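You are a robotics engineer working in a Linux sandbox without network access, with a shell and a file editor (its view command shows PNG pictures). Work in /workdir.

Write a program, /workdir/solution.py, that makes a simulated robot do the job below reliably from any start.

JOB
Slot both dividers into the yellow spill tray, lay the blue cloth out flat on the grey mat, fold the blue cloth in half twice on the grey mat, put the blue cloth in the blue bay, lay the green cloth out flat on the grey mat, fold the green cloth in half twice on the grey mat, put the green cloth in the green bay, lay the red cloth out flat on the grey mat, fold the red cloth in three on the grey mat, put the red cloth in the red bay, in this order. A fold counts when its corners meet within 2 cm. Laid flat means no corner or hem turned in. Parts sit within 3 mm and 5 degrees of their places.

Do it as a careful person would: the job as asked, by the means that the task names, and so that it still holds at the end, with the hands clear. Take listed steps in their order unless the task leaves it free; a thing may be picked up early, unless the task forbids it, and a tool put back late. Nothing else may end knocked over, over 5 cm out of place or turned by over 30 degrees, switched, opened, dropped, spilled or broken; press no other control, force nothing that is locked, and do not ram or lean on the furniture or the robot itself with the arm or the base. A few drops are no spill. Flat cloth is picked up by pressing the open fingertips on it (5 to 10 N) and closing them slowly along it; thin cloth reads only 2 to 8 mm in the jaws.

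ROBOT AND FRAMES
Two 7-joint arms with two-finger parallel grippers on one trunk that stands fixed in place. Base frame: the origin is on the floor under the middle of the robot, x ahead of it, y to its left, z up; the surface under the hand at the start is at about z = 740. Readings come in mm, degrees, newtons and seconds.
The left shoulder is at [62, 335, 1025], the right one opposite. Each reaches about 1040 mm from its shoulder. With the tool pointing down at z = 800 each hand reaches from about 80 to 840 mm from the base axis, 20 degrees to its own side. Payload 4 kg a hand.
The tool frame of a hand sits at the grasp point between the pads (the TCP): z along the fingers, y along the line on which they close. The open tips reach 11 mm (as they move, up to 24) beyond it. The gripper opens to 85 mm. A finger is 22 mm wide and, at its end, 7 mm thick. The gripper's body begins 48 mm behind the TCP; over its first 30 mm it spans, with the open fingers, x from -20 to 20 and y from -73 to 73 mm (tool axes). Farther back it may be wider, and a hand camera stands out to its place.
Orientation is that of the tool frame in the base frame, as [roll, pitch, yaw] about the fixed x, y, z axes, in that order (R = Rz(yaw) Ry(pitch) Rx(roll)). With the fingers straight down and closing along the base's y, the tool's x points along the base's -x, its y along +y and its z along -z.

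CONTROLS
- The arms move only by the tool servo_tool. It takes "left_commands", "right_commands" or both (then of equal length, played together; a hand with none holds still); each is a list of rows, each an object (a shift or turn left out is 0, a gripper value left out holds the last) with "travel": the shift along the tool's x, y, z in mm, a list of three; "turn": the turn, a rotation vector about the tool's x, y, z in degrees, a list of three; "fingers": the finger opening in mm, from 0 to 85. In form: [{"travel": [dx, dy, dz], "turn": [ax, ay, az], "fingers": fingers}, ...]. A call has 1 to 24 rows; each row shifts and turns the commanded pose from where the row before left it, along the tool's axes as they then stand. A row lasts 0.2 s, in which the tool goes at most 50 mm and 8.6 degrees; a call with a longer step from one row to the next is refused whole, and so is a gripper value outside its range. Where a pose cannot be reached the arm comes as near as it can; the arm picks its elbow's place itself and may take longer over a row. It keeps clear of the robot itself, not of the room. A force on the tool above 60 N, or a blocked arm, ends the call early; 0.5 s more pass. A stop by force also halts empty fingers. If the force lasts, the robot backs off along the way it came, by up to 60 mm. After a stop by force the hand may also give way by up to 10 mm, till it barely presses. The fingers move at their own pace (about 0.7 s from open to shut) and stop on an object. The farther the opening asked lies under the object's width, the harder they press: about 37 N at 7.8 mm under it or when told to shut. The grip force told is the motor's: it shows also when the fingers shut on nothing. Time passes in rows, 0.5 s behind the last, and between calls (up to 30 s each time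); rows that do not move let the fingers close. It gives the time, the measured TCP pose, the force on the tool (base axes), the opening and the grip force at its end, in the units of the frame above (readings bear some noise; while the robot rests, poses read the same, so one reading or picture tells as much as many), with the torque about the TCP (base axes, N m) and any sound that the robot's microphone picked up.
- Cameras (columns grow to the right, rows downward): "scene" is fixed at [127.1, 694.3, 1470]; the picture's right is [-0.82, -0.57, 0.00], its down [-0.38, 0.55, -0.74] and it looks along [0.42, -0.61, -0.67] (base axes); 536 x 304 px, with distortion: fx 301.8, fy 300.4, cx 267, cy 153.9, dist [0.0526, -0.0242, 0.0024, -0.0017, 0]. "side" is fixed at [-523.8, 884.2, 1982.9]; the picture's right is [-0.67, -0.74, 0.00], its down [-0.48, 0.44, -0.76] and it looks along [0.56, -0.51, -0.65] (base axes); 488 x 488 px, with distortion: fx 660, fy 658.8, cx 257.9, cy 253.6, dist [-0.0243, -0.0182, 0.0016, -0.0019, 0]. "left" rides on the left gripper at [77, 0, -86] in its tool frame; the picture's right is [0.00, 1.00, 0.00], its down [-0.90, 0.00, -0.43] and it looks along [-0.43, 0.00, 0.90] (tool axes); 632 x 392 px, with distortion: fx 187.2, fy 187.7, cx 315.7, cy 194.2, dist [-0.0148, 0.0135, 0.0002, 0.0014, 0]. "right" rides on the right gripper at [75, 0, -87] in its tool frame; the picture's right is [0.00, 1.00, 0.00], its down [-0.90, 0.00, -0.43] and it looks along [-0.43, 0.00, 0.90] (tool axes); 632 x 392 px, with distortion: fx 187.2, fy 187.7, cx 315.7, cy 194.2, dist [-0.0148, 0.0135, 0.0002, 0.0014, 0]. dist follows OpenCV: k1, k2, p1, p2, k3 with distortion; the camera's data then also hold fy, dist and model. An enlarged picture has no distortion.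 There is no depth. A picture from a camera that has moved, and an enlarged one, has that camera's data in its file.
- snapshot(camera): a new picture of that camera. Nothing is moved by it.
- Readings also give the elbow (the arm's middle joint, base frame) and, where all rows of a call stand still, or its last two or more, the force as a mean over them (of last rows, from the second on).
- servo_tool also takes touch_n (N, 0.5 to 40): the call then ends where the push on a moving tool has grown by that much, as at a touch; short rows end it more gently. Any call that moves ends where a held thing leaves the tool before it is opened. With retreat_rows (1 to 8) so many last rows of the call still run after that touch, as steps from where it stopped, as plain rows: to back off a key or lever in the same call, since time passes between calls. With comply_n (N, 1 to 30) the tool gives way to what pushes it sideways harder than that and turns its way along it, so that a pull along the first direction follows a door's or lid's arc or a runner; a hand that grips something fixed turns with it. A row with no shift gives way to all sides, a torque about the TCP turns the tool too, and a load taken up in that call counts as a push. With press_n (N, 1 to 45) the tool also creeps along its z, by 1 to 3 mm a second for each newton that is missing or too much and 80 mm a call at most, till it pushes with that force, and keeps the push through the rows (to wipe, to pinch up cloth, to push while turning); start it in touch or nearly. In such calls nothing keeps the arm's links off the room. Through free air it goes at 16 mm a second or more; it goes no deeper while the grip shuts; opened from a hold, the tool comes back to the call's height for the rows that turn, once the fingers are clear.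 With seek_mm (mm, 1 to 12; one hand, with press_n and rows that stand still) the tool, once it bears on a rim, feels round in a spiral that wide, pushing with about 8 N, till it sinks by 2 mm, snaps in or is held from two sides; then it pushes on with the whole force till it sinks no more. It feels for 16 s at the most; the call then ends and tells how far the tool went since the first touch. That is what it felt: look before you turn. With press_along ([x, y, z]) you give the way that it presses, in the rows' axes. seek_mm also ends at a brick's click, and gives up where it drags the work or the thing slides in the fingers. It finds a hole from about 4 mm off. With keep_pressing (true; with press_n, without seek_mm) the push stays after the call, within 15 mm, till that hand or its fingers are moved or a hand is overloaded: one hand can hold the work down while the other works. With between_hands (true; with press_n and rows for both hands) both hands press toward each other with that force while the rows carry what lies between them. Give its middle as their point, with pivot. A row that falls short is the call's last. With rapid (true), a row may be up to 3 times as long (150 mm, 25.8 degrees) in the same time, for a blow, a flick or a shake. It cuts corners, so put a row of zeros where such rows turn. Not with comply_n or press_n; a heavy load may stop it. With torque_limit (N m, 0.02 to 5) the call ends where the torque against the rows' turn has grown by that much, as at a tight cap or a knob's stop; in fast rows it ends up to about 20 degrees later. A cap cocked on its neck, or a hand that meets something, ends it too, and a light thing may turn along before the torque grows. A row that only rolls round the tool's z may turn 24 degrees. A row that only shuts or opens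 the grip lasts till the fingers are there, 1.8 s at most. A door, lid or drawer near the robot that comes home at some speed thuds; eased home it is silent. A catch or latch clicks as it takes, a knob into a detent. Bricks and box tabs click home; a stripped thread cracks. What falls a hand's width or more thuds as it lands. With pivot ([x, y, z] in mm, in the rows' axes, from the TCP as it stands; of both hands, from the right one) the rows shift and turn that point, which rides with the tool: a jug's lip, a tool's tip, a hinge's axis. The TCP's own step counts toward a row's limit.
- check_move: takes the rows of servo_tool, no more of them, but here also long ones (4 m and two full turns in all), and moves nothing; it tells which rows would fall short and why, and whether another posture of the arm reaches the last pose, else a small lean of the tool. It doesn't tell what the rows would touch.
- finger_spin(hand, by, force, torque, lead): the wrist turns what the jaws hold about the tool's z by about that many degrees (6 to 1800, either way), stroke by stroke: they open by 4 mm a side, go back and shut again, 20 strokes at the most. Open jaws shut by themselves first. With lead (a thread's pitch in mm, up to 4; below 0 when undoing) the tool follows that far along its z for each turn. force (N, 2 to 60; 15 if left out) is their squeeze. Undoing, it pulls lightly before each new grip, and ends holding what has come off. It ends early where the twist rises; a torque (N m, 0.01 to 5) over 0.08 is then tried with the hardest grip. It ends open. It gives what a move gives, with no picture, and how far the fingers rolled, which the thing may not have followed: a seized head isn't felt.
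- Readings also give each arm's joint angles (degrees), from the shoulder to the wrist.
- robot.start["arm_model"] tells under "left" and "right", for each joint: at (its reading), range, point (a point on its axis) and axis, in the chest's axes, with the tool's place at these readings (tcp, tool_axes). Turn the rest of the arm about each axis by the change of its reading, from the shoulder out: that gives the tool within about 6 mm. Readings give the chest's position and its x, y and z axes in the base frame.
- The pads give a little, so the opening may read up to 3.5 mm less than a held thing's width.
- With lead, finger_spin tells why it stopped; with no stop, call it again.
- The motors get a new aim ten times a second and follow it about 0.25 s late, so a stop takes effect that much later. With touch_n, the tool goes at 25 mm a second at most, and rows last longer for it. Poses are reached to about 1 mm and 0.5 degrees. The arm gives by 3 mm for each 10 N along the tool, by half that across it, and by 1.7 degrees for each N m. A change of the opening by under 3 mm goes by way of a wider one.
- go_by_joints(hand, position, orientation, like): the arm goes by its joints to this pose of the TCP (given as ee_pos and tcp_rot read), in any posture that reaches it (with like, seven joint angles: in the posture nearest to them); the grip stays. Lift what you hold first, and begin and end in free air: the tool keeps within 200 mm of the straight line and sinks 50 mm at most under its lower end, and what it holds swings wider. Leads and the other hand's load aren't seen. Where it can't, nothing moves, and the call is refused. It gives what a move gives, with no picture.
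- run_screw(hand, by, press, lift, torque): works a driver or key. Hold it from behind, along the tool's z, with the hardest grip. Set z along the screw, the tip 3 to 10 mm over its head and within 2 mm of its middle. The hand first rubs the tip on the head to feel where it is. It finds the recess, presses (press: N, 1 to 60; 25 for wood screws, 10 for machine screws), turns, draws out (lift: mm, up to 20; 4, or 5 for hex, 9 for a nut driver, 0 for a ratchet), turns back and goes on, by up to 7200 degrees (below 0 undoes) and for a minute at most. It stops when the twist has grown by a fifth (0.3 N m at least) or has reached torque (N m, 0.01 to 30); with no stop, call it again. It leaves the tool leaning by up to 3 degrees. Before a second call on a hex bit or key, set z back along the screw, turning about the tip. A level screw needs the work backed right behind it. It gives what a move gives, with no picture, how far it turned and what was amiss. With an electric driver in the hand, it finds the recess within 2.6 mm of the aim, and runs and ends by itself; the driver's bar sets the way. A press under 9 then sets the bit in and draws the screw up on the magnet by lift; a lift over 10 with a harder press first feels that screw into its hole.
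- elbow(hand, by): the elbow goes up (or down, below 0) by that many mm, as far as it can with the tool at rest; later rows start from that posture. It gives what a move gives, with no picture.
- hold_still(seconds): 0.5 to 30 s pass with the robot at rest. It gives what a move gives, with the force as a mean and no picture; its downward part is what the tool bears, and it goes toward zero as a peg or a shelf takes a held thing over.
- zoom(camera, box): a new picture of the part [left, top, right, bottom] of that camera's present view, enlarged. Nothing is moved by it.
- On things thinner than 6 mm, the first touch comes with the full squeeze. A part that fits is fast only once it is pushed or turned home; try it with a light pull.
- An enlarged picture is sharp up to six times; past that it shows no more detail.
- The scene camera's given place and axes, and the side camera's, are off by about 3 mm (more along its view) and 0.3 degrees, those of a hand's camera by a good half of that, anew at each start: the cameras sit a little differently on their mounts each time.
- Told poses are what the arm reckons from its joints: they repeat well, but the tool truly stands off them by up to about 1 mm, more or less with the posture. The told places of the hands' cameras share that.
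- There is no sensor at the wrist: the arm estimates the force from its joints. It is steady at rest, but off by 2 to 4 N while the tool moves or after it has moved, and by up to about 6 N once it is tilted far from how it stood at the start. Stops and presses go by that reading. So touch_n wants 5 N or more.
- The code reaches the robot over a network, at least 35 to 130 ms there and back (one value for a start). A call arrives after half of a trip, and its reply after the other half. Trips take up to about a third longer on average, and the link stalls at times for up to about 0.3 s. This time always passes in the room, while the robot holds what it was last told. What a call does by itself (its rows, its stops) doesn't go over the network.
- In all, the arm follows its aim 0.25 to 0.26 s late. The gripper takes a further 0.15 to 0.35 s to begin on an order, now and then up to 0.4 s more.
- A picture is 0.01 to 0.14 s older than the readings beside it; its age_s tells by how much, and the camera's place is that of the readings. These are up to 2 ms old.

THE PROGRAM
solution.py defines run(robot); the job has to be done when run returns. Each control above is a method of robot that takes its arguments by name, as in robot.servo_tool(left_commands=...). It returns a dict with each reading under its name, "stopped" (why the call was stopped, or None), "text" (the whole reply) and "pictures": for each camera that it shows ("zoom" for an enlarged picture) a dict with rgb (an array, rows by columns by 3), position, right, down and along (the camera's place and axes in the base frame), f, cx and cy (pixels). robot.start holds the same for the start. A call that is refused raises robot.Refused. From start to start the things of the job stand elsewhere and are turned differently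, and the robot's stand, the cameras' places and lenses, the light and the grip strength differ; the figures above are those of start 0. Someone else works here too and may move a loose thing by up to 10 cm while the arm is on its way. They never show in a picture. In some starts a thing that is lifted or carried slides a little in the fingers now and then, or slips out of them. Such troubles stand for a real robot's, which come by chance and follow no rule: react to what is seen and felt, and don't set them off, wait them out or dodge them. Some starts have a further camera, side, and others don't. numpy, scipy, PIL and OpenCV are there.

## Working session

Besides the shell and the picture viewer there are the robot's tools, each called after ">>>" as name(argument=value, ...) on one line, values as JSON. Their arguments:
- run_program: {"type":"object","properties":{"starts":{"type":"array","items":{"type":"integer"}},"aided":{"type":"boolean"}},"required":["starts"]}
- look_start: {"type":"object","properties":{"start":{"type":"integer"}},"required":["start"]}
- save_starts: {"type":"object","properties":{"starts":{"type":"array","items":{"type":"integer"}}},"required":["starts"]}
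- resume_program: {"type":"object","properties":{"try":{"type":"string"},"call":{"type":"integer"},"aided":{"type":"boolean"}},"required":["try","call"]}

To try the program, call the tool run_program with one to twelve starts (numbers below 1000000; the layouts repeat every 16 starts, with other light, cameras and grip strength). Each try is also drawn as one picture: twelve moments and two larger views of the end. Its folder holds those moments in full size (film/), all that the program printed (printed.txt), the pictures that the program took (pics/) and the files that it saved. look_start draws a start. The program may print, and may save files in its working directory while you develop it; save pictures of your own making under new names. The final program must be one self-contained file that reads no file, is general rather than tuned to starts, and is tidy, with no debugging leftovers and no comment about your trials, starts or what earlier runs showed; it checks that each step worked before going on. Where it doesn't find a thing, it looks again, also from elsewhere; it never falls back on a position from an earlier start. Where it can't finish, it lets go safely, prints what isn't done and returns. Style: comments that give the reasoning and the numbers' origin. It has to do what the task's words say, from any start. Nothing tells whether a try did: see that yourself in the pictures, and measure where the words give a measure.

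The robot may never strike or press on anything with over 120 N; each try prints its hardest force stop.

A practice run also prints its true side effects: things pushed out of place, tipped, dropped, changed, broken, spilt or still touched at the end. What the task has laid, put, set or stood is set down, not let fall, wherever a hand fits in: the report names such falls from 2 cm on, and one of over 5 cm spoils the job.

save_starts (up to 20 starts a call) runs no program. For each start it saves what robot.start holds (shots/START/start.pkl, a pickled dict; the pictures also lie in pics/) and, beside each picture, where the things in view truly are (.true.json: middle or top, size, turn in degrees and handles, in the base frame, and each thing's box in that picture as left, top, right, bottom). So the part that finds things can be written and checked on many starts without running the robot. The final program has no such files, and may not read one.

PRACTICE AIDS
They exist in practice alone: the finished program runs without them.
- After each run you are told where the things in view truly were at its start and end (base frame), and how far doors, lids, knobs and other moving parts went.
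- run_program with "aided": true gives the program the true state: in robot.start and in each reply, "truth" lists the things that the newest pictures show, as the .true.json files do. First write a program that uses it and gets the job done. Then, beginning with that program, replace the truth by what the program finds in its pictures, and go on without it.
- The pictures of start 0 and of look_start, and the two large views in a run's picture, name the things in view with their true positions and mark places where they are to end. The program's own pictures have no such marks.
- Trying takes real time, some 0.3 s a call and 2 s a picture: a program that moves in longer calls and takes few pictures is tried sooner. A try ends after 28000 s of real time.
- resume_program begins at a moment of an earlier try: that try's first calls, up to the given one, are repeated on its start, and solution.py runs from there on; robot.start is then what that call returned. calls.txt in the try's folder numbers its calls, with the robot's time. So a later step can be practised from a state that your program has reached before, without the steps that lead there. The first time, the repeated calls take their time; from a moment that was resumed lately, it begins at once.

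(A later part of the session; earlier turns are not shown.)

View /tmp/m.png

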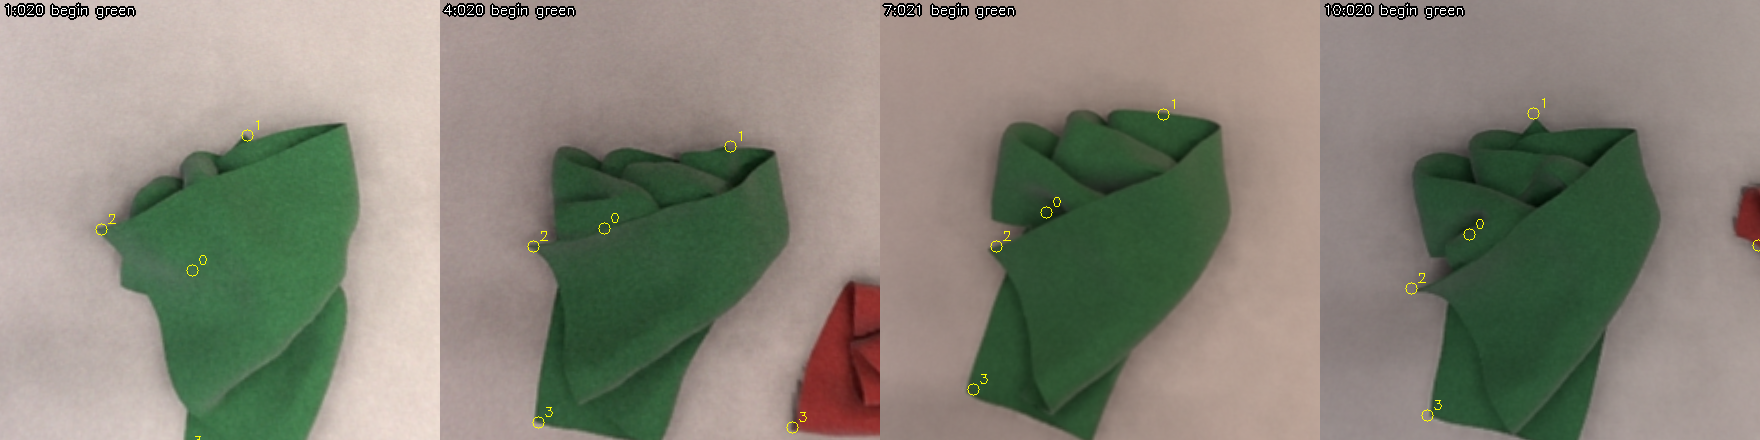

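```bash
cd /workdir; ls; ls dev; wc -l dev/*.py; cat dev/b.sh; cat dev/a_core.py
```

```text
dev
pics
runs
shots
solution.py
start0
a_core.py
b.sh
b_cloth_see.py
base.py
c_room.py
c_see.py
d_cloth.py
data.py
dbg.py
dl.sh
e_div.py
fake.py
heaps.py
k.py
kin.py
l.sh
looks.py
mont.py
offers.py
old2_d_cloth.py
old3_d_cloth.py
old4_d_cloth.py
old5_d_cloth.py
old_a_core.py
old_d_cloth.py
old_halve.py
ops.py
pairs.py
pick.py
seq.py
show.py
trace.py
vis.py
x1.py
x10.py
x11.py
x12.py
x13.py
x14.py
x15.py
x16.py
x17.py
x18.py
x19.py
x2.py
x20.py
x21.py
x22.py
x3.py
x4.py
x5.py
x6.py
x7.py
x8.py
x9.py
xdiv.py
xlib.py
xroom.py
xtrial.py
zs.sh
   308 dev/a_core.py
   161 dev/b_cloth_see.py
   125 dev/base.py
   124 dev/c_room.py
   160 dev/c_see.py
   454 dev/d_cloth.py
    14 dev/data.py
    29 dev/dbg.py
   146 dev/e_div.py
    32 dev/fake.py
    11 dev/heaps.py
    14 dev/k.py
    37 dev/kin.py
    28 dev/looks.py
    14 dev/mont.py
    21 dev/offers.py
   304 dev/old2_d_cloth.py
   370 dev/old3_d_cloth.py
   415 dev/old4_d_cloth.py
   415 dev/old5_d_cloth.py
   315 dev/old_a_core.py
   247 dev/old_d_cloth.py
    24 dev/old_halve.py
    23 dev/ops.py
     8 dev/pairs.py
     6 dev/pick.py
     9 dev/seq.py
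    29 dev/show.py
    19 dev/trace.py
    15 dev/vis.py
    40 dev/x1.py
    12 dev/x10.py
    16 dev/x11.py
    14 dev/x12.py
     9 dev/x13.py
    52 dev/x14.py
     7 dev/x15.py
    13 dev/x16.py
    11 dev/x17.py
     8 dev/x18.py
    36 dev/x19.py
    38 dev/x2.py
    15 dev/x20.py
     9 dev/x21.py
    36 dev/x22.py
    34 dev/x3.py
    35 dev/x4.py
    60 dev/x5.py
    14 dev/x6.py
    13 dev/x7.py
    22 dev/x8.py
    26 dev/x9.py
    20 dev/xdiv.py
    25 dev/xlib.py
   116 dev/xroom.py
    18 dev/xtrial.py
  4576 total
cd /workdir; cat dev/a_core.py dev/b_cloth_see.py dev/c_see.py dev/c_room.py dev/e_div.py dev/d_cloth.py dev/dbg.py dev/xlib.py dev/xroom.py dev/xdiv.py dev/$1.py > solution.py; (cd /tmp; python3 -c "exec(open('/workdir/solution.py').read())"); date
import itertools
import math

import numpy as np
import cv2
from scipy import ndimage, optimize
from scipy.spatial.transform import Rotation

HANDS = ('left', 'right')
X, Y, UP = np.array([1., 0.]), np.array([0., 1.]), np.array([0., 0., 1.])
TABLE = 740.
MAT, MAT_TOP = np.array([300., 330.]), TABLE + 1
TRAY, FLOOR, RIM = np.array([346., 308.]), TABLE + 4, TABLE + 34
THICK, HIGH = 4., 40.
CLOTHS = {'blue': (260, 260), 'green': (260, 260), 'red': (260, 300)}
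TIP = 24.  # The shut fingertips end this far beyond the TCP.


class Trouble(Exception):
    """A step has failed; the text tells which."""


# ---------------------------------------------------------------- geometry

def vec(*parts):
    return np.concatenate([np.atleast_1d(p) for p in parts], dtype=float)


def unit(v):
    return np.asarray(v, float) / max(norm(v), 1e-9)


def norm(v):
    return math.hypot(*v)


def heading(v):
    return math.degrees(math.atan2(v[1], v[0]))


def along(degrees):
    return np.array([math.cos(math.radians(degrees)), math.sin(math.radians(degrees))])


def normal(v):
    return np.array([-v[1], v[0]], float)


def arc(cosine):
    return math.degrees(math.acos(min(max(cosine, -1), 1)))


def wrap(degrees, period=360.):
    return (degrees + period / 2) % period - period / 2


def turn_about(axis, degrees):
    return cv2.Rodrigues(unit(axis) * np.radians(degrees))[0]


def tipped(lean, toward):
    """The turn that tips downward fingers by `lean` degrees toward the heading `toward`."""
    return turn_about((*along(toward - 90), 0), lean)


def hand_down(camera_side, lean=0., toward=0.):
    """Fingers down, with the hand camera (the tool's x) on the side of the given heading."""
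    return tipped(lean, toward) @ turn_about(UP, camera_side) @ np.diag([1., -1., -1.])


def ring(centre, radius, z):
    return np.array([vec(centre[:2] + radius * along(a), z) for a in range(0, 360, 15)])


# ---------------------------------------------------------------- cameras

def project(pic, points):
    """Pixels of base-frame points; points behind the camera land far outside the picture."""
    d = np.asarray(points, float) - pic['position']
    depth = np.maximum(d @ pic['along'], 1e-3)
    x, y = np.clip(d @ pic['right'] / depth, -3, 3), np.clip(d @ pic['down'] / depth, -3, 3)
    if pic.get('dist') is not None:
        k1, k2, p1, p2, k3 = pic['dist']
        r2 = x * x + y * y
        gain = 1 + np.minimum(r2, 4) * (k1 + np.minimum(r2, 4) * (k2 + np.minimum(r2, 4) * k3))
        x, y = (x * gain + 2 * p1 * x * y + p2 * (r2 + 2 * x * x),
                y * gain + p1 * (r2 + 2 * y * y) + 2 * p2 * x * y)
    return np.stack([pic['f'] * x + pic['cx'], pic.get('fy', pic['f']) * y + pic['cy']], -1)


def sample(pic, points, image=None):
    """The picture's values at base-frame points (a grid of them), and which of them are in view."""
    image = pic['rgb'] if image is None else image
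    uv = project(pic, points).astype(np.float32)
    seen = (uv[..., 0] >= 0) & (uv[..., 0] <= image.shape[1] - 1) & (uv[..., 1] >= 0) & (uv[..., 1] <= image.shape[0] - 1)
    return cv2.remap(image, uv[..., 0], uv[..., 1], cv2.INTER_LINEAR, borderMode=cv2.BORDER_REPLICATE), seen


class Plan:
    """A picture redrawn as a map of the level plane at height z: columns along x, rows along y."""

    def __init__(self, pic, low, high, z, cell):
        self.pic, self.low, self.z, self.cell = pic, vec(low), z, cell
        x, y = np.meshgrid(np.arange(low[0], high[0], cell), np.arange(low[1], high[1], cell))
        self.xy = np.stack([x, y], -1)
        self.rgb, self.seen = sample(pic, np.dstack([x, y, np.full_like(x, z)]))

    def map(self, image):
        """An image that was made from the picture, redrawn likewise."""
        return sample(self.pic, np.dstack([self.xy, np.full(self.seen.shape, self.z)]), image)[0]

    def to_mm(self, pixels):
        return self.low + np.asarray(pixels, float) * self.cell

    def to_px(self, points):
        return (np.asarray(points, float)[..., :2] - self.low) / self.cell


# ---------------------------------------------------------------- arms

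class Chain:
    """An arm with its elbow straight up, by the lengths in robot.start, to choose poses that it reaches with ease."""

    def __init__(self, start, hand):
        model = start['arm_model'][hand]
        points, axes, tcp = np.array(model['point']), np.array(model['axis']), vec(model['tcp'])
        self.shoulder = vec(points[0][:2], points[1][2]) + start['chest position']
        links = np.diff([points[1], points[3], points[5], tcp], axis=0)
        self.lengths = np.linalg.norm(links, axis=1)
        # The two arms count their rolling joints in opposite senses.
        self.senses = np.sign([axes[0][2], 1, 1, 1, axes[4] @ links[1], 1, axes[6] @ links[2]])

    def posture(self, pos, rot):
        """(joint angles, elbow, wrist) at a pose, or None if it is out of easy reach."""
        upper, fore, hand = self.lengths
        wrist = pos - hand * rot[:, 2]
        span = wrist - self.shoulder
        bend = arc((span @ span - upper ** 2 - fore ** 2) / (2 * upper * fore))
        lift = heading((span[2], norm(span[:2]))) - heading(upper * X + fore * along(bend))
        (x, y), (c, s) = along(heading(span)), along(lift + bend)
        rest = np.array([[c * x, c * y, -s], [-y, x, 0], [s * x, s * y, c]]) @ rot * (-1, -1, 1)
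        joints = self.senses * (heading(span), lift, 0, bend, heading(rest[:, 2]), arc(rest[2, 2]), heading((-rest[2, 0], rest[2, 1])))
        # Some ten degrees inside the ranges, and 20 from a stretched elbow.
        if 20 < joints[3] < 138 and abs(joints[4]) < 120 and joints[5] < 110 and abs(joints[6]) < 155:
            return joints, self.shoulder + upper * along(lift)[[1, 1, 0]] * (x, y, 1), wrist
        return None

    @staticmethod
    def body(pose, posture):
        """The forearm, hand and camera, as spheres (x, y, z, radius)."""
        (pos, rot), (_, elbow, wrist) = pose, posture
        links = np.vstack([np.linspace(elbow, wrist, 6), np.linspace(wrist, pos - 142 * rot[:, 2], 4)])
        hand = np.array([[0, 0, 5, 18], [0, 30, -40, 24], [0, -30, -40, 24], [0, 0, -90, 42], [76, 25, -100, 28], [76, -25, -100, 28]])
        return np.vstack([np.c_[links, np.full(len(links), 50)], np.c_[pos + hand[:, :3] @ rot.T, hand[:, 3]]])


def clearance(a, b):
    return float((np.linalg.norm(a[:, None, :3] - b[:, :3], axis=2) - a[:, 3:] - b[:, 3]).min())


class Rig:
    """The robot, moved by poses in the base frame."""

    def __init__(self, robot):
        self.robot, self.reply = robot, robot.start
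        self.chain = {h: Chain(robot.start, h) for h in HANDS}
        self.mount = {}
        self.trim = {h: np.zeros(3) for h in HANDS}  # How far each camera truly sits from its told place, in tool axes.
        for h in HANDS:
            pic, rot = robot.start['pictures'][h], self.rot(h)
            self.mount[h] = dict(pic, position=rot.T @ (pic['position'] - self.pos(h)),
                                 **{k: rot.T @ pic[k] for k in ('right', 'down', 'along')})

    def call(self, control, **arguments):
        reply = getattr(self.robot, control)(**arguments)
        if 'left_ee_pos' in reply:
            self.reply = reply
        return reply

    def pos(self, hand):
        return vec(self.reply[hand + '_ee_pos'])

    def rot(self, hand):
        return Rotation.from_euler('xyz', self.reply[hand + '_tcp_rot'], degrees=True).as_matrix()

    def gap(self, hand):
        return self.reply[hand + '_finger_gap']

    def force(self, hand):
        return vec(self.reply[hand + '_contact_force'])

    def outward(self, hand, point):
        """Heading from the shoulder to the point. With the camera on that side the wrist roll is mid-range."""
        return heading(point[:2] - self.chain[hand].shoulder[:2])

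    def reaches(self, hand, pos, rot):
        return self.chain[hand].posture(pos, rot) is not None

    def reset_posture(self, hand, pos, rot):
        try:
            self.call('go_by_joints', hand=hand, position=pos.tolist(), like=self.chain[hand].posture(pos, rot)[0].tolist(),
                      orientation=Rotation.from_matrix(rot).as_euler('xyz', degrees=True).tolist())
        except self.robot.Refused:
            self.move({hand: (pos, rot)})

    def tilt_and_spin(self, hand, pos, rot):
        """An orientation as a tilt of the fingers and a spin about the vertical. The spin is counted
        round the middle of the wrist's range, so that a turn never passes the wrist's end stop."""
        axis = vec(-normal(rot[:, 2]), 0)
        tilt = unit(axis) * np.arctan2(norm(axis), -rot[2, 2])
        spin = heading(rot[:, 0] @ cv2.Rodrigues(tilt)[0])
        middle = self.outward(hand, pos - 300 * rot[:, 2])
        return vec(tilt, middle + wrap(spin - middle))

    def move(self, ways, step=48., fingers=None, **options):
        """Move one hand or both together through lists of poses (position, orientation; None keeps
        it), at most `step` mm a row. Returns why the move was stopped, or None."""
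        ways = {h: w if isinstance(w, list) else [w] for h, w in ways.items()}
        states = {h: [vec(self.pos(h), self.tilt_and_spin(h, self.pos(h), self.rot(h)))] for h in ways}
        for k in range(max(len(w) for w in ways.values())):
            goals, count = {}, 1
            for h, way in ways.items():
                pos, rot = way[min(k, len(way) - 1)]
                last = states[h][-1]
                goals[h] = vec(last[:3] if pos is None else pos,
                               last[3:] if rot is None else self.tilt_and_spin(h, last[:3] if pos is None else pos, rot))
                change = goals[h] - last
                # A row may turn 8.6 degrees.
                turn = np.hypot(np.degrees(norm(change[3:6])), change[6])
                count = max(count, int(np.ceil(norm(change[:3]) / step - 1e-6)), int(np.ceil(turn / 8.)))
            for h in ways:
                states[h] += list(np.linspace(states[h][-1], goals[h], count + 1)[1:])
        rows = {}
        for h, track in states.items():
            rots = [Rotation.from_rotvec(s[3:6]).as_matrix() @ hand_down(s[6]) for s in track]
            rows[h] = [{'travel': (r0.T @ (s1 - s0)[:3]).tolist(),
                        'turn': Rotation.from_matrix(r0.T @ r1).as_rotvec(degrees=True).tolist()}
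                       for s0, s1, r0, r1 in zip(track, track[1:], rots, rots[1:])]
            opening = fingers.get(h) if isinstance(fingers, dict) else fingers
            if opening is not None:
                rows[h][0]['fingers'] = float(opening)
        return self.play(rows, **options)

    def follow(self, ways, step):
        """Like move, but after a stop the hands go on from the leg on which they stand."""
        for _ in range(3):
            hand = next(iter(ways))
            points = np.array([self.pos(hand)] + [pos for pos, _ in ways[hand]])
            stopped = self.move(ways, step)
            if not stopped or 'arm on' in stopped:
                return
            detours = (np.linalg.norm(points[:-1] - self.pos(hand), axis=1) + np.linalg.norm(points[1:] - self.pos(hand), axis=1)
                       - np.linalg.norm(np.diff(points, axis=0), axis=1))
            ways = {h: way[int(detours.argmin()):] for h, way in ways.items()}

    def play(self, rows, **options):
        for first in range(0, len(next(iter(rows.values()))), 24):
            self.call('servo_tool', **{h + '_commands': r[first:first + 24] for h, r in rows.items()}, **options)
            if self.reply['stopped']:
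                return self.reply['stopped']
        return None

    def set_fingers(self, hands, *openings, **options):
        return self.play({h: [{'fingers': float(w)} for w in openings] for h in hands}, **options)

    def camera(self, hand, pos=None, rot=None):
        """The hand camera's data with the tool at the given pose, or as it stands."""
        pos, rot = (self.pos(hand), self.rot(hand)) if pos is None else (pos, rot)
        mount = self.mount[hand]
        return dict(mount, position=pos + rot @ mount['position'], **{k: rot @ mount[k] for k in ('right', 'down', 'along')})

    def wide_view(self, hand):
        """The part of the hand camera's picture that lies above the fingers."""
        pic = self.call('snapshot', camera=hand)['pictures'][hand]
        return dict(pic, rgb=pic['rgb'][:int(pic['cy']) + 8])

    def close_up(self, hand, points):
        """An enlarged picture of the hand's camera that takes in the points."""
        cam = self.camera(hand)
        size = vec(cam['rgb'].shape[1::-1])
        uv = project(cam, points)
        # An enlargement is sharp up to six times.
        half = np.minimum(np.maximum(np.ptp(uv, axis=0), size / 6), size) / 2
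        middle = np.clip((uv.min(0) + uv.max(0)) / 2, half, size - half)
        box = np.round(vec(middle - half, middle + half)).astype(int).tolist()
        pic = self.call('zoom', camera=hand, box=box)['pictures']['zoom']
        return dict(pic, position=pic['position'] + self.rot(hand) @ self.trim[hand])

    def view_pose(self, hand, point, distance, camera_side=None):
        """A pose that shows the point clear of the fingers, as nearly from above as the reach allows."""
        out = self.outward(hand, point)
        for lean in (0, 8, 16, 24, 32, 40, 48):
            rot = hand_down(out if camera_side is None else camera_side, lean, out)
            # Above the fingers the picture spans from 0.37 ahead of the tool's z to 0.59 behind it, per unit of distance.
            pos = point - rot @ (distance * unit([-0.11, 0, 1]) + self.mount[hand]['position'])
            if self.reaches(hand, pos, rot):
                return pos, rot
        raise Trouble('no view of a thing at %s' % np.round(point))

    def side_view(self, hand, point, toward, elevation, distance):
        """A pose that shows the point from the side, looking along the heading `toward`."""
        sight = vec(np.cos(np.radians(elevation)) * along(toward), -np.sin(np.radians(elevation)))
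        for side, lean in ((toward, 95), (toward, 85), (toward, 75), (toward + 180, 60), (toward + 180, 70)):
            rot = hand_down(side, lean - elevation, toward)
            pos = point - distance * sight - rot @ self.mount[hand]['position']
            if self.reaches(hand, pos, rot):
                return pos, rot
        raise Trouble('no view of a thing at %s' % np.round(point))
```

```bash
cd /workdir; cat dev/d_cloth.py
```

```text
# ---------------------------------------------------------------- handling cloth

P = dict(tol=14., tries=1, short2=0., short3=5., stow_bite=38., stow_held=32., bite=38., held=32., side1=14., side2=10., side3=16., tilt=3., force=7.,
         apex=0.75, slant=50., lay_slant=15., fold_slant=52., slack=8., halve=False, open=26., sweep=20., arc=(62., 62.), tip=12., halve_side=20.)


# Where a pose is out of reach: (a lean away from the shoulder, less of the slant asked for), in degrees; the least first.
EASINGS = sorted(itertools.product((0, 8, -8, 16, -16, 24, -24), (0, 10, 20, 35)), key=lambda e: abs(e[0]) + e[1])


def tip_pose(point, z, rot):
    """The pose with the shut fingertips over the point and their lowest edge at height z."""
    return vec(point, z + 11 * abs(rot[2, 0]) + 7 * abs(rot[2, 1])) - TIP * rot[:, 2], rot


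class Grip:
    """A pinch: the open jaws come down with their middle at `first` and shut at `point`, along
    `inward`. With a tilt, the finger on the side away from `inward` is the lower one."""

    def __init__(self, first, point, inward, width, tilt=0., lean_cost=0.5):
        self.first, self.point, self.inward, self.width = first, point, inward, width
        self.tilt, self.lean_cost, self.slant_cost = tilt, lean_cost, 0.
        self.lean = 0.  # The lean wished for, toward the left of `inward`.


def pleat(point, across):
    """Both fingers on the cloth. The crease that this leaves runs into the cloth and lies down again."""
    return Grip(point, point, across, 42.)


def hem_grip(edge, inward, pinned=False, bite=None, lean_cost=0.5):
    """A pinch square to an edge, with the outer finger on the table beside it. The plain one draws
    the top layer toward the edge. In the pinned one the inner finger stays put while the outer
    one shoves all layers into the jaws, and the rest of the cloth lies still."""
    bite = bite or P['bite']
    first = edge + (bite - 8) / 2 * inward
    return Grip(first, edge + bite * inward if pinned else first, inward, bite + 8, P['tilt'] if pinned else 2., lean_cost)


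class Cloth:
    def __init__(self, rig, room, colour):
        self.rig, self.room, self.colour, self.size = rig, room, colour, vec(CLOTHS[colour])
        self.mat, self.z = room.mat, MAT_TOP
        self.place, self.ahead = None, np.zeros(2)
        self.missed = []

    # -- looking

    def view(self, place, radius, height):
        """The outline, if the cloth lies about there and is wholly in view."""
        rig = self.rig
        for _ in range(3):
            centre = vec(place, MAT_TOP + height)
            self.room.present('left', rig.view_pose('left', centre, 400, 0))
            shape = find_cloth(rig.close_up('left', ring(centre, radius, MAT_TOP)), self.colour, centre, self.mat, self.room.over_tray)
            if shape is None:
                break
            self.place = place = (shape.outline.min(0) + shape.outline.max(0)) / 2
            if shape.whole:
                return shape
            radius = max(radius + 40, 195)
        return None

    def look(self, radius=195., height=1.):
        known = [] if self.place is None else [self.place]
        spots = self.room.search(lambda pic: spot_cloth(pic, self.colour, self.room.over_tray), self.mat + vec(150, 230))
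        for place in itertools.chain(known, spots):
            shape = self.view(place, radius, height)
            if shape is not None:
                return shape
        raise Trouble('the %s cloth is not to be seen' % self.colour)

    # -- planning and doing one move of the cloth

    def ways(self, hand, grip, track):
        """All ways in which the hand can take the grip and follow the track of (place, height over
        the mat, swing about the vertical[, slant of the fingers, its heading]): a list of (cost, poses, bodies)."""
        rig, chain, found = self.rig, self.rig.chain[hand], []
        # At the pinch the hand leans only about the closing line, so that both fingers touch.
        for side, lean in itertools.product((90, -90), (0, 8, -8, 16, -16, 24, -24, 32, -32)):
            spin = heading(grip.inward) + side
            rot = tipped(grip.tilt, heading(grip.inward)) @ hand_down(spin, lean, spin)
            poses, cost, swung = [tip_pose(grip.point, self.z, rot)], grip.lean_cost * abs(lean * side / 90 - grip.lean), 0
            postures = [chain.posture(*poses[0])]
            for xy, height, swing, *slant in track:
                if postures[-1] is None:
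                    break
                degrees, toward = slant or (0, 0)
                turned = turn_about(UP, swing) @ rot
                for extra, short in EASINGS:
                    if short <= degrees:
                        pose = tip_pose(xy, self.z + height, tipped(extra, rig.outward(hand, xy)) @ tipped(degrees - short, toward) @ turned)
                        posture = chain.posture(*pose)
                        if posture is not None:
                            break
                # The wrist must not have to go round the other way, which would wring the cloth.
                wrung = abs(rig.tilt_and_spin(hand, *pose)[3] - rig.tilt_and_spin(hand, *poses[-1])[3] - swing + swung) > 120
                poses.append(pose)
                postures.append(None if wrung else posture)
                cost, swung = cost + 0.15 * abs(extra) + grip.slant_cost * short, swing
            if postures[-1] is not None:
                # With its wrist nearly straight the arm swings its elbow out, and on the right there is a wall.
                cost += 4 * (hand == 'right') * max(max(32 - q[5], 0) * (q[0] < 15) for q, _, _ in postures)
                found.append((cost, poses, [chain.body(pose, posture) for pose, posture in zip(poses, postures)]))
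        return sorted(found, key=lambda way: way[0])

    def plan(self, choices):
        """The best of the choices, each (cost, {hand: (grip, track)}, anything), as
        ({hand: (grip, poses)}, anything); or None."""
        best, least = None, np.inf
        for cost, jobs, note in sorted(choices, key=lambda c: c[0]):
            if cost >= least:
                break
            options = list(itertools.takewhile(bool, (self.ways(h, *job) for h, job in jobs.items())))
            for ways in itertools.product(*options) if len(options) == len(jobs) else ():
                total = cost + sum(w[0] for w in ways)
                if total >= least:
                    continue
                room = min(map(clearance, ways[0][2], ways[1][2])) if len(ways) == 2 else 50
                total += max(30 - room, 0)
                if room > 15 and total < least:
                    best, least = ({h: (jobs[h][0], w[1]) for h, w in zip(jobs, ways)}, note), total
        return best

    def work_jaws(self, jobs, start, end, shifts, force):
        """With the fingertips pressed on the cloth, go from one opening to another while the hands shift."""
        rig = self.rig
        # The push must have built up before the fingers begin to move.
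        rig.play({h: [{'fingers': float(start[h])}] * 8 for h in jobs}, press_n=force)
        for _ in range(4):
            left = {h: (end - rig.gap(h)) / (end - start[h]) for h in jobs}
            count = max(int(max(abs(end - rig.gap(h)) for h in jobs) // 4), 1)
            rows = {h: [{'fingers': float(f), 'travel': (rig.rot(h).T @ vec(shifts[h], 0) * left[h] / count).tolist()}
                        for f in np.linspace(min(rig.gap(h), 85), end, count + 1)[1:]] * any(map(norm, shifts.values())) + [{'fingers': float(end)}]
                    for h in jobs}
            # A call may end early where cloth slips about between the fingers.
            if not rig.play(rows, press_n=force):
                return

    def pinch(self, jobs):
        rig = self.rig
        widths = {h: grip.width for h, (grip, _) in jobs.items()}
        shoves = {h: grip.point - grip.first for h, (grip, _) in jobs.items()}
        firsts = {h: (poses[0][0] - vec(shoves[h], -1), poses[0][1]) for h, (_, poses) in jobs.items()}
        if self.room.approach(firsts, widths):
            self.work_jaws(jobs, widths, 0, shoves, P['force'])
            # Empty jaws read 0.1 mm or less, a single hem 1.6 or more.
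            if all(rig.gap(h) > 0.5 for h in jobs):
                self.missed = []
                return True
            self.missed += [grip.point for h, (grip, _) in jobs.items() if rig.gap(h) <= 0.5]
            rig.set_fingers(jobs, 30)
        else:
            self.missed += [grip.point for grip, _ in jobs.values()]
        rig.move({h: (rig.pos(h) + 70 * UP, None) for h in jobs})
        return False

    def carry(self, jobs, step, first=1, last=None):
        """Follow the tracks to their ends even if a hand loses its hold, so that nothing is let fall."""
        self.rig.follow({h: poses[first:last] for h, (_, poses) in jobs.items()}, step)

    @staticmethod
    def landing(hem, ahead, swing, layers, slant):
        """The stages of a track that put a held hem down at `hem`; see set_down."""
        low, end, (behind, high) = 1.7 * layers + 3, hem - P['held'] * ahead, P['arc']
        return [(end, low, swing), (end + P['sweep'] * ahead, low, swing)] + [
            (hem - (P['tip'] + s) * ahead, low + z, swing, lean, heading(-ahead)) for s, z, lean in (
                (0.4 * behind, 0.6 * high, 0.5 * P['slant']), (behind, high, P['slant']), (0.3 * behind, 0.45 * high, slant), (0, 0, slant))]

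    def set_down(self, jobs):
        """The pinch has doubled the hem over, and the cloth keeps that crease. So the jaws open, stand the
        flap up, take it anew, bend it the other way and put it down."""
        rig = self.rig
        rig.set_fingers(jobs, P['open'])
        self.carry(jobs, 7, -5, -4)
        rig.set_fingers(jobs, 0)
        self.carry(jobs, 25, -4, -2)
        self.carry(jobs, 25, -2)
        self.withdraw(jobs)

    def withdraw(self, jobs, opening=14):
        """Open a little and draw the fingers back along themselves, then up."""
        rig = self.rig
        rig.set_fingers(jobs, opening)
        rig.move({h: [(rig.pos(h) - 28 * rig.rot(h)[:, 2] + z * UP, None) for z in (0, 60)] for h in jobs}, step=25)

    # -- laying out

    def drag_out(self, grip):
        """Lift the cloth by a corner till it hangs free, and trail it across the mat."""
        x, choices = np.clip(self.mat[0], 400, 450), []
        for turned, (hand, side) in itertools.product((0, 30, -30, 60, -60), (('left', 1), ('right', -1))):
            grip_ = pleat(grip.point, along(heading(grip.inward) + turned))
            swing = wrap(90 - heading(grip_.inward), 180)
            path = ((330, norm(self.size)), (30, 90), (-100, 8)) if side > 0 else ((-150, norm(self.size) + 10), (90, 100), (220, 8))
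            track = [(grip.point, 150, 0)] + [(vec(x, self.mat[1] + y), z, swing) for y, z in path]
            choices.append((abs(turned) / 2 + 40 * (side < 0), {hand: (grip_, track)}, -side * Y))
        plan = self.plan(choices)
        if plan and self.pinch(plan[0]):
            self.carry(plan[0], 45)
            self.withdraw(plan[0], 36)
            self.place, self.ahead = self.mat + 60 * Y, plan[1]
        return plan is not None

    def stretch(self, jobs, most):
        """Move the hands apart till the cloth is taut between them. Returns their spacing."""
        rig = self.rig
        a, b = ((rig.pos(h) + TIP * rig.rot(h)[:, 2])[:2] for h in jobs)
        out = dict(zip(jobs, (unit(a - b), unit(b - a))))
        # The force reads up to 4 N off while the arm moves.
        rig.move({h: (rig.pos(h) + vec(out[h], 0) * (most - norm(a - b)) / 2, None) for h in jobs}, step=4, touch_n=6)
        a, b = ((rig.pos(h) + TIP * rig.rot(h)[:, 2])[:2] for h in jobs)
        return norm(a - b) - P['slack']

    def lay(self, grips, spacing, hem):
        """Lift the cloth by two grips, the first at a corner and the second some `spacing` mm away along the
        cloth, and trail it onto the mat. `hem` is the length of the hem if they are at its ends and it lies straight.
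        The cloth is turned over by this, so that the pinched hem ends on top."""
        choices, chord = [], grips[1].point - grips[0].point
        inward = normal(unit(chord)) * (1 if normal(chord) @ (grips[0].inward + grips[1].inward) > 0 else -1)
        crosswise = spacing > self.size.max()
        for (ahead, cost), order, turns in itertools.product(((X, 0), (-X, 8), (-Y, -4)), (HANDS, HANDS[::-1]), (0, 1)):
            swing = wrap(heading(ahead) - heading(inward))
            swing -= turns * 360 * np.sign(swing)
            # The mat is longer along y, and so the cloth is to lie.
            wide, deep = self.size[::-1] if ahead[0] else self.size
            if abs(swing) > 190 or (hem and hem != wide) or (crosswise and ahead[1]):
                continue
            onward = turn_about(UP, swing)[:2, :2] @ unit(chord)
            middle = self.mat + 40 * crosswise * Y - max(wide - 28 - spacing, 0) * (not hem) / 2 * onward
            deep = norm(self.size) / 2 + 25 if crosswise else deep
            hang = (deep if hem or crosswise else np.hypot(self.size.max(), self.size.max() - spacing)) - 25
            start = middle - (deep / 2 + (55 if ahead[0] > 0 else 25 if ahead[0] else 110)) * ahead
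            jobs, centre = {}, grips[0].point + chord / 2
            for h, grip, side in zip(order, grips, (-0.5, 0.5)):
                turn = swing + wrap(heading(inward) - heading(grip.inward)) * (not crosswise)
                line, end = side * spacing * onward, middle + deep / 2 * ahead
                # Half way to the mat, the hem has made half of its swing.
                jobs[h] = grip, [(grip.point, 140, 0), ((centre + start) / 2 + turn_about(UP, swing / 2)[:2, :2] @ (side * chord), hang + 30, turn / 2),
                                 (start + side * norm(chord) * onward, hang + 30, turn), (start + line + 20 * ahead, hang - 5, turn),
                                 (end + line - 100 * ahead, 50, turn), (end + line - 60 * ahead, 20, turn)
                                 ] + self.landing(end + line, ahead, turn, 1, P['lay_slant'])[:1 if crosswise else None]
                grip.slant_cost = 0.15
            choices.append((0.1 * abs(swing) + cost, jobs, (ahead, onward)))
        plan = self.plan(choices)
        if plan and self.pinch(plan[0]):
            jobs, (self.ahead, onward) = plan
            self.carry(jobs, 42, 1, 4)
            if not hem:
                more = self.stretch(jobs, min(spacing + 110, norm(self.size))) - spacing
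                # The hand on the tray's side keeps clear of it.
                shift = max(more - 30, 0) / 2 * Y * abs(onward[1])
                jobs = {h: (grip, [(pos + vec(side * more * onward + shift, 0), rot) for pos, rot in poses])
                        for side, (h, (grip, poses)) in zip((-0.5, 0.5), jobs.items())}
            self.carry(jobs, 42, 4, 8)
            self.withdraw(jobs, 36) if crosswise else self.set_down(jobs)
            self.place = self.mat
        return plan is not None

    def hem_length(self, length):
        return self.size[np.abs(self.size - length).argmin()]

    def offers(self, shape):
        """The ways to take hold that the outline offers, best first: (merit, grips, spacing, hem)."""
        found, count = [], len(shape.outline)

        def grip_at(index):
            return hem_grip(shape.outline[index % count], shape.inward[index % count])

        if shape.area > 0.85 * self.size.prod():
            for k in range(4):
                a, b = shape.quad[k], shape.quad[(k + 1) % 4]
                e, hem = unit(b - a), self.hem_length(shape.sides[k] + 6)
                beside = np.abs((shape.outline - a) @ normal(e)) < 5
                flaws = shape.missing[k] + shape.missing[(k + 1) % 4] + abs(shape.sides[k] - hem) + 100 * np.mean(shape.shadow[beside])
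                points = [shape.outline[np.linalg.norm(shape.outline - p, axis=1).argmin()] for p in (a + 15 * e, b - 15 * e)]
                found.append((400 - 4 * flaws, [hem_grip(p, normal(e)) for p in points], norm(points[0] - points[1]), hem))
        # A long straight side is likely a hem if it casts little shadow, ends at a right angle, and hung lowest and so lies hindmost.
        for start, length, angles in shape.straights():
            side = shape.span(start, 0, length)
            ends = [15 + 35 / np.tan(np.radians(np.clip(angle, 35, 90))) for angle in angles]
            grips = [grip_at(start + int(ends[0])), grip_at(start + length - int(ends[1]))][::1 if abs(angles[0] - 90) < abs(angles[1] - 90) else -1]
            trust = (0.85 + 0.25 * shape.inward[side].mean(0) @ self.ahead) / (1 + (np.mean(shape.shadow[side]) / 0.16) ** 2)
            trust /= 1 + (np.abs(vec(angles) - 90).min() / 25) ** 2
            spacing = norm(grips[1].point - grips[0].point)
            if 115 < spacing and length < self.size.max() + 12:
                found.append((trust * (spacing - 40), grips, spacing, None))
        # Any two corners of the cloth's own will do, whatever lies between them.
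        rear = (shape.outline @ self.ahead).min() + 25 * norm(self.ahead)
        own = [1 / (1 + (c['doubt'] * (0.6 if c['tip'] @ self.ahead < rear else 0.85)) ** 3) for c in shape.corners]
        for (corner, trust), (other, other_trust) in itertools.permutations(zip(shape.corners, own), 2):
            grips, length = [grip_at(corner['index'] + 14), grip_at(other['index'] - 14)], (other['index'] - corner['index']) % count
            apart, hem = norm(grips[1].point - grips[0].point), self.hem_length(length + 6)
            if length < count / 2 and 110 < apart < self.size.max() - 20:
                straight = abs(length - hem) < 20 and apart > hem - 42
                found.append((trust * other_trust * (300 if straight else 200), grips,
                              apart if straight else max(apart, self.size.min() - 28), hem if straight else None))
        # The two ends of a long narrow shape are opposite corners; hung by them, the cloth opens to a triangle.
        points = shape.outline[::4]
        a, b = (points[i] for i in divmod(int(np.linalg.norm(points[:, None] - points, axis=2).argmax()), len(points)))
        if norm(b - a) > 0.6 * norm(self.size):
            ends = [(p, unit(points[np.linalg.norm(points - p, axis=1) < 45].mean(0) - p)) for p in (a, b)]
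            found.append((70 if shape.area < 0.48 * self.size.prod() else 30, [pleat(p + 18 * inward, inward) for p, inward in ends], norm(self.size) - 40, None))
        for corner, trust in zip(shape.corners, own):
            inward = unit(corner['sides'][1] + corner['sides'][-1])
            found.append((45 * trust, [pleat(corner['tip'] + 18 * inward, inward)], None, None))
        return sorted(found, key=lambda f: -f[0] * 0.5 ** sum(norm(g.point - p) < 15 for g in f[1] for p in self.missed))

    def flaws(self, shape):
        """By how many mm the outline departs from the flat cloth's: (along its sides, at each corner)."""
        quad = shape.edge(X)
        sides = np.linalg.norm(np.roll(quad, -1, 0) - quad, axis=1)
        return np.abs(sides - self.size[[1, 0, 1, 0]]).max(), shape.missing

    def on_mat(self, shape):
        return (np.abs(shape.outline - self.mat) < MAT / 2 + 2).all()

    def lay_flat(self):
        for _ in range(P.get('ops', 14)):
            shape = self.look()
            sides, corners = self.flaws(shape)
            if sides < 13 and corners.max() < 7 and self.on_mat(shape):
                return shape
            for _, grips, spacing, hem in self.offers(shape):
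                if self.lay(grips, spacing, hem) if spacing else self.drag_out(*grips):
                    break
        raise Trouble('the %s cloth does not lie flat' % self.colour)

    # -- folding and stowing

    def halve(self, shape):
        """Lift the cloth by its middle line, so that both halves hang down, and trail them onto the mat."""
        choices, ahead = [], -X
        for side, order, way in itertools.product((X, Y), (HANDS, HANDS[::-1]), (1, -1)):
            a, b, c, d = shape.edge(side)
            middle, e, half = (a + b + c + d) / 4, unit(a + d - b - c), norm(a + b - c - d) / 4
            swing, hang = wrap(way * 90 - heading(e)), half - 18
            end, jobs = self.mat + vec(P.get('strip_x', -15), 0) + (half / 2 - 18) * ahead, {}
            for h, sign in zip(order, (1, -1)):
                offset = sign * (norm(a + d - b - c) / 4 - P['halve_side'])
                grip = pleat(middle + offset * e, normal(e))
                line = end + way * offset * Y
                jobs[h] = grip, [(grip.point, hang + 25, 0), (line - 1.3 * hang * ahead, hang + 25, swing)] + [
                    (line - s * hang * ahead, 4 + z * hang, swing, slant, heading(-ahead)) for s, z, slant in (
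                        (1.0, 0.93, 0), (0.6, 0.6, 10), (0.2, 0.25, 30), (0, 0.03, 30))]
                grip.slant_cost = 0.1
            if abs(swing) < 135:
                choices.append((0.1 * abs(swing), jobs, None))
        plan = self.plan(choices)
        if plan is None or not self.pinch(plan[0]):
            return False
        self.carry(plan[0], 25)
        self.withdraw(plan[0])
        self.place = end - half / 2 * ahead
        return True

    def fold(self, a, b, to_a, to_b, layers, double=None):
        """Take the edge a-b (the cloth lies to its left) over to to_a-to_b, where `layers` will then lie."""
        rig, e, to_e = self.rig, unit(b - a), unit(to_b - to_a)
        swing, reach, ahead = wrap(heading(to_e) - heading(e)), norm(to_a + to_b - a - b) / 2, normal(to_e)
        jobs = []
        for sign in (-1, 1):
            offset = sign * (norm(b - a) / 2 - (P['side1'] if double is None else P['side2'] if sign * e @ double > 0 else P['side3']))
            edge, target = (a + b) / 2 + offset * e, (to_a + to_b) / 2 + offset * to_e
            # Of two layers, a leaning finger lets the lower hem slip through; at the crease (far side) that does no harm.
            grip = hem_grip(edge, normal(e), True, lean_cost=3 if double is not None and offset * e @ double > 0 else 0.5)
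            grip.slant_cost = 0.2 if double is not None and offset * e @ double < 0 else 0.5
            track = [(grip.point + share * (target - P['held'] * ahead - grip.point), z, swing * share)
                     for share, z in ((0.08, 30), (0.5, P['apex'] * reach / 2), (0.9, 1.7 * layers + 25))]
            jobs.append((grip, track + self.landing(target, ahead, swing, layers, P['fold_slant'])))
        plan = self.plan([(0, dict(zip(order, jobs)), None) for order in (HANDS, HANDS[::-1])])
        if plan is None or not self.pinch(plan[0]):
            return False
        self.carry(plan[0], 25, 1, 5)
        self.set_down(plan[0])
        return True

    def fold_edge(self, shape, side, depth, layers, open_side=None):
        """Lay the edge that faces `side` so deep inside the opposite one. Returns the new outline, or None if it hasn't the due size."""
        for _ in range(3):
            a, b, c, d = shape.edge(side)
            folded = self.fold(a, b, d + depth * unit(a - d), c + depth * unit(b - c), layers, open_side)
            shape = self.look(170, layers + 1)
            if folded:
                due = vec(norm(b - a), (norm(d - a) + depth) / 2)
                return shape if np.abs(shape.extent(side) - due).max() < P['tol'] else None
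        return None

    def fold_in_four(self, shape):
        if P['halve']:
            self.halve(shape)
            shape, open_side = self.look(170, 3), X
            if np.abs(shape.extent(X) - self.size / (1, 2)).max() > P['tol']:
                return None
        else:
            open_side = X * np.sign(self.room.labels[self.colour][0])
            shape = self.fold_edge(shape, -open_side, 0, 2)
        return shape and self.fold_edge(shape, -Y, P['short2'], 4, open_side)

    def fold_in_three(self, shape):
        shape = self.fold_edge(shape, -Y, self.size[1] / 3 + P['short3'], 2)
        return shape and self.fold_edge(shape, Y, 0, 3)

    def slide_in(self, shape):
        """Draw the packet by the middle of its crease over the tray's wall into the bay behind it."""
        room, (a, b, _, d) = self.room, shape.edge(-Y)
        grip = hem_grip((a + b) / 2, normal(unit(b - a)), True, bite=P['stow_bite'], lean_cost=1)
        (x, y), wall = room.labels[self.colour], TRAY[1] / 2
        end, swing = y - norm(d - a) / 2 + P['stow_held'], wrap(room.tray[2] + 90 - heading(grip.inward))
        track = [(grip.point, 12, 0)] + [(room.in_tray(vec(x, y)), z, swing) for y, z in (
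            (wall + 45, 40), (wall + 10, 52), (wall - 40, 52), (end - 6, 42), (end - 6, 20), (end, 12))]
        return self.deliver([(0, {'right': (grip, track)}, None)])

    def lower_in(self, shape):
        """Lift the strip by one end and trail it along its bay, the same side up."""
        choices, bay = [], self.room.in_tray(self.room.labels[self.colour])
        for side, way in itertools.product((X, -X), (1, -1)):
            a, b, _, d = shape.edge(side)
            inward, length, ahead = normal(unit(b - a)), norm(d - a), way * along(self.room.tray[2])
            grip = hem_grip((a + b) / 2, inward, True, lean_cost=3)
            hang, floor, swing = length - P['held'], FLOOR - MAT_TOP, wrap(heading(ahead) - heading(-inward))
            end, tail = bay + (length / 2 - P['held'] + 5) * ahead, bay - (length / 2 + 8) * ahead
            track = [(grip.point + 0.3 * hang * inward, 0.7 * hang, 0), (grip.point + 0.8 * hang * inward, hang + 65, 0),
                     (tail, hang + 65, swing), (tail, floor + hang + 5, swing)]
            track += [(end - hang * s * ahead, floor + 8 + hang * z, swing) for s, z in ((0.75, 0.85), (0.3, 0.4), (0, 0))]
            choices.append((0.1 * abs(swing), {'right': (grip, track)}, None))
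        return self.deliver(choices)

    def deliver(self, choices):
        plan = self.plan(choices)
        if plan is None or not self.pinch(plan[0]):
            return False
        self.carry(plan[0], 25)
        self.rig.set_fingers(plan[0], 30)
        self.rig.move({'right': (self.rig.pos('right') + 90 * UP, None)}, step=30)
        return True

    def seen_in_bay(self):
        rig, room = self.rig, self.room
        centre = vec(room.in_tray(room.labels[self.colour]), FLOOR + 6)
        room.present('right', rig.view_pose('right', centre, 360, 0))
        return find_cloth(rig.close_up('right', ring(centre, 170, FLOOR)), self.colour, centre, self.mat)

    def put_away(self):
        square = self.size[0] == self.size[1]
        for _ in range(P['tries']):
            shape = (self.fold_in_four if square else self.fold_in_three)(self.lay_flat())
            for _ in range(3 * bool(shape)):
                if (self.slide_in if square else self.lower_in)(shape):
                    return self.seen_in_bay()
                shape = self.look(170, 5)
        raise Trouble('the %s cloth is not folded' % self.colour)
```

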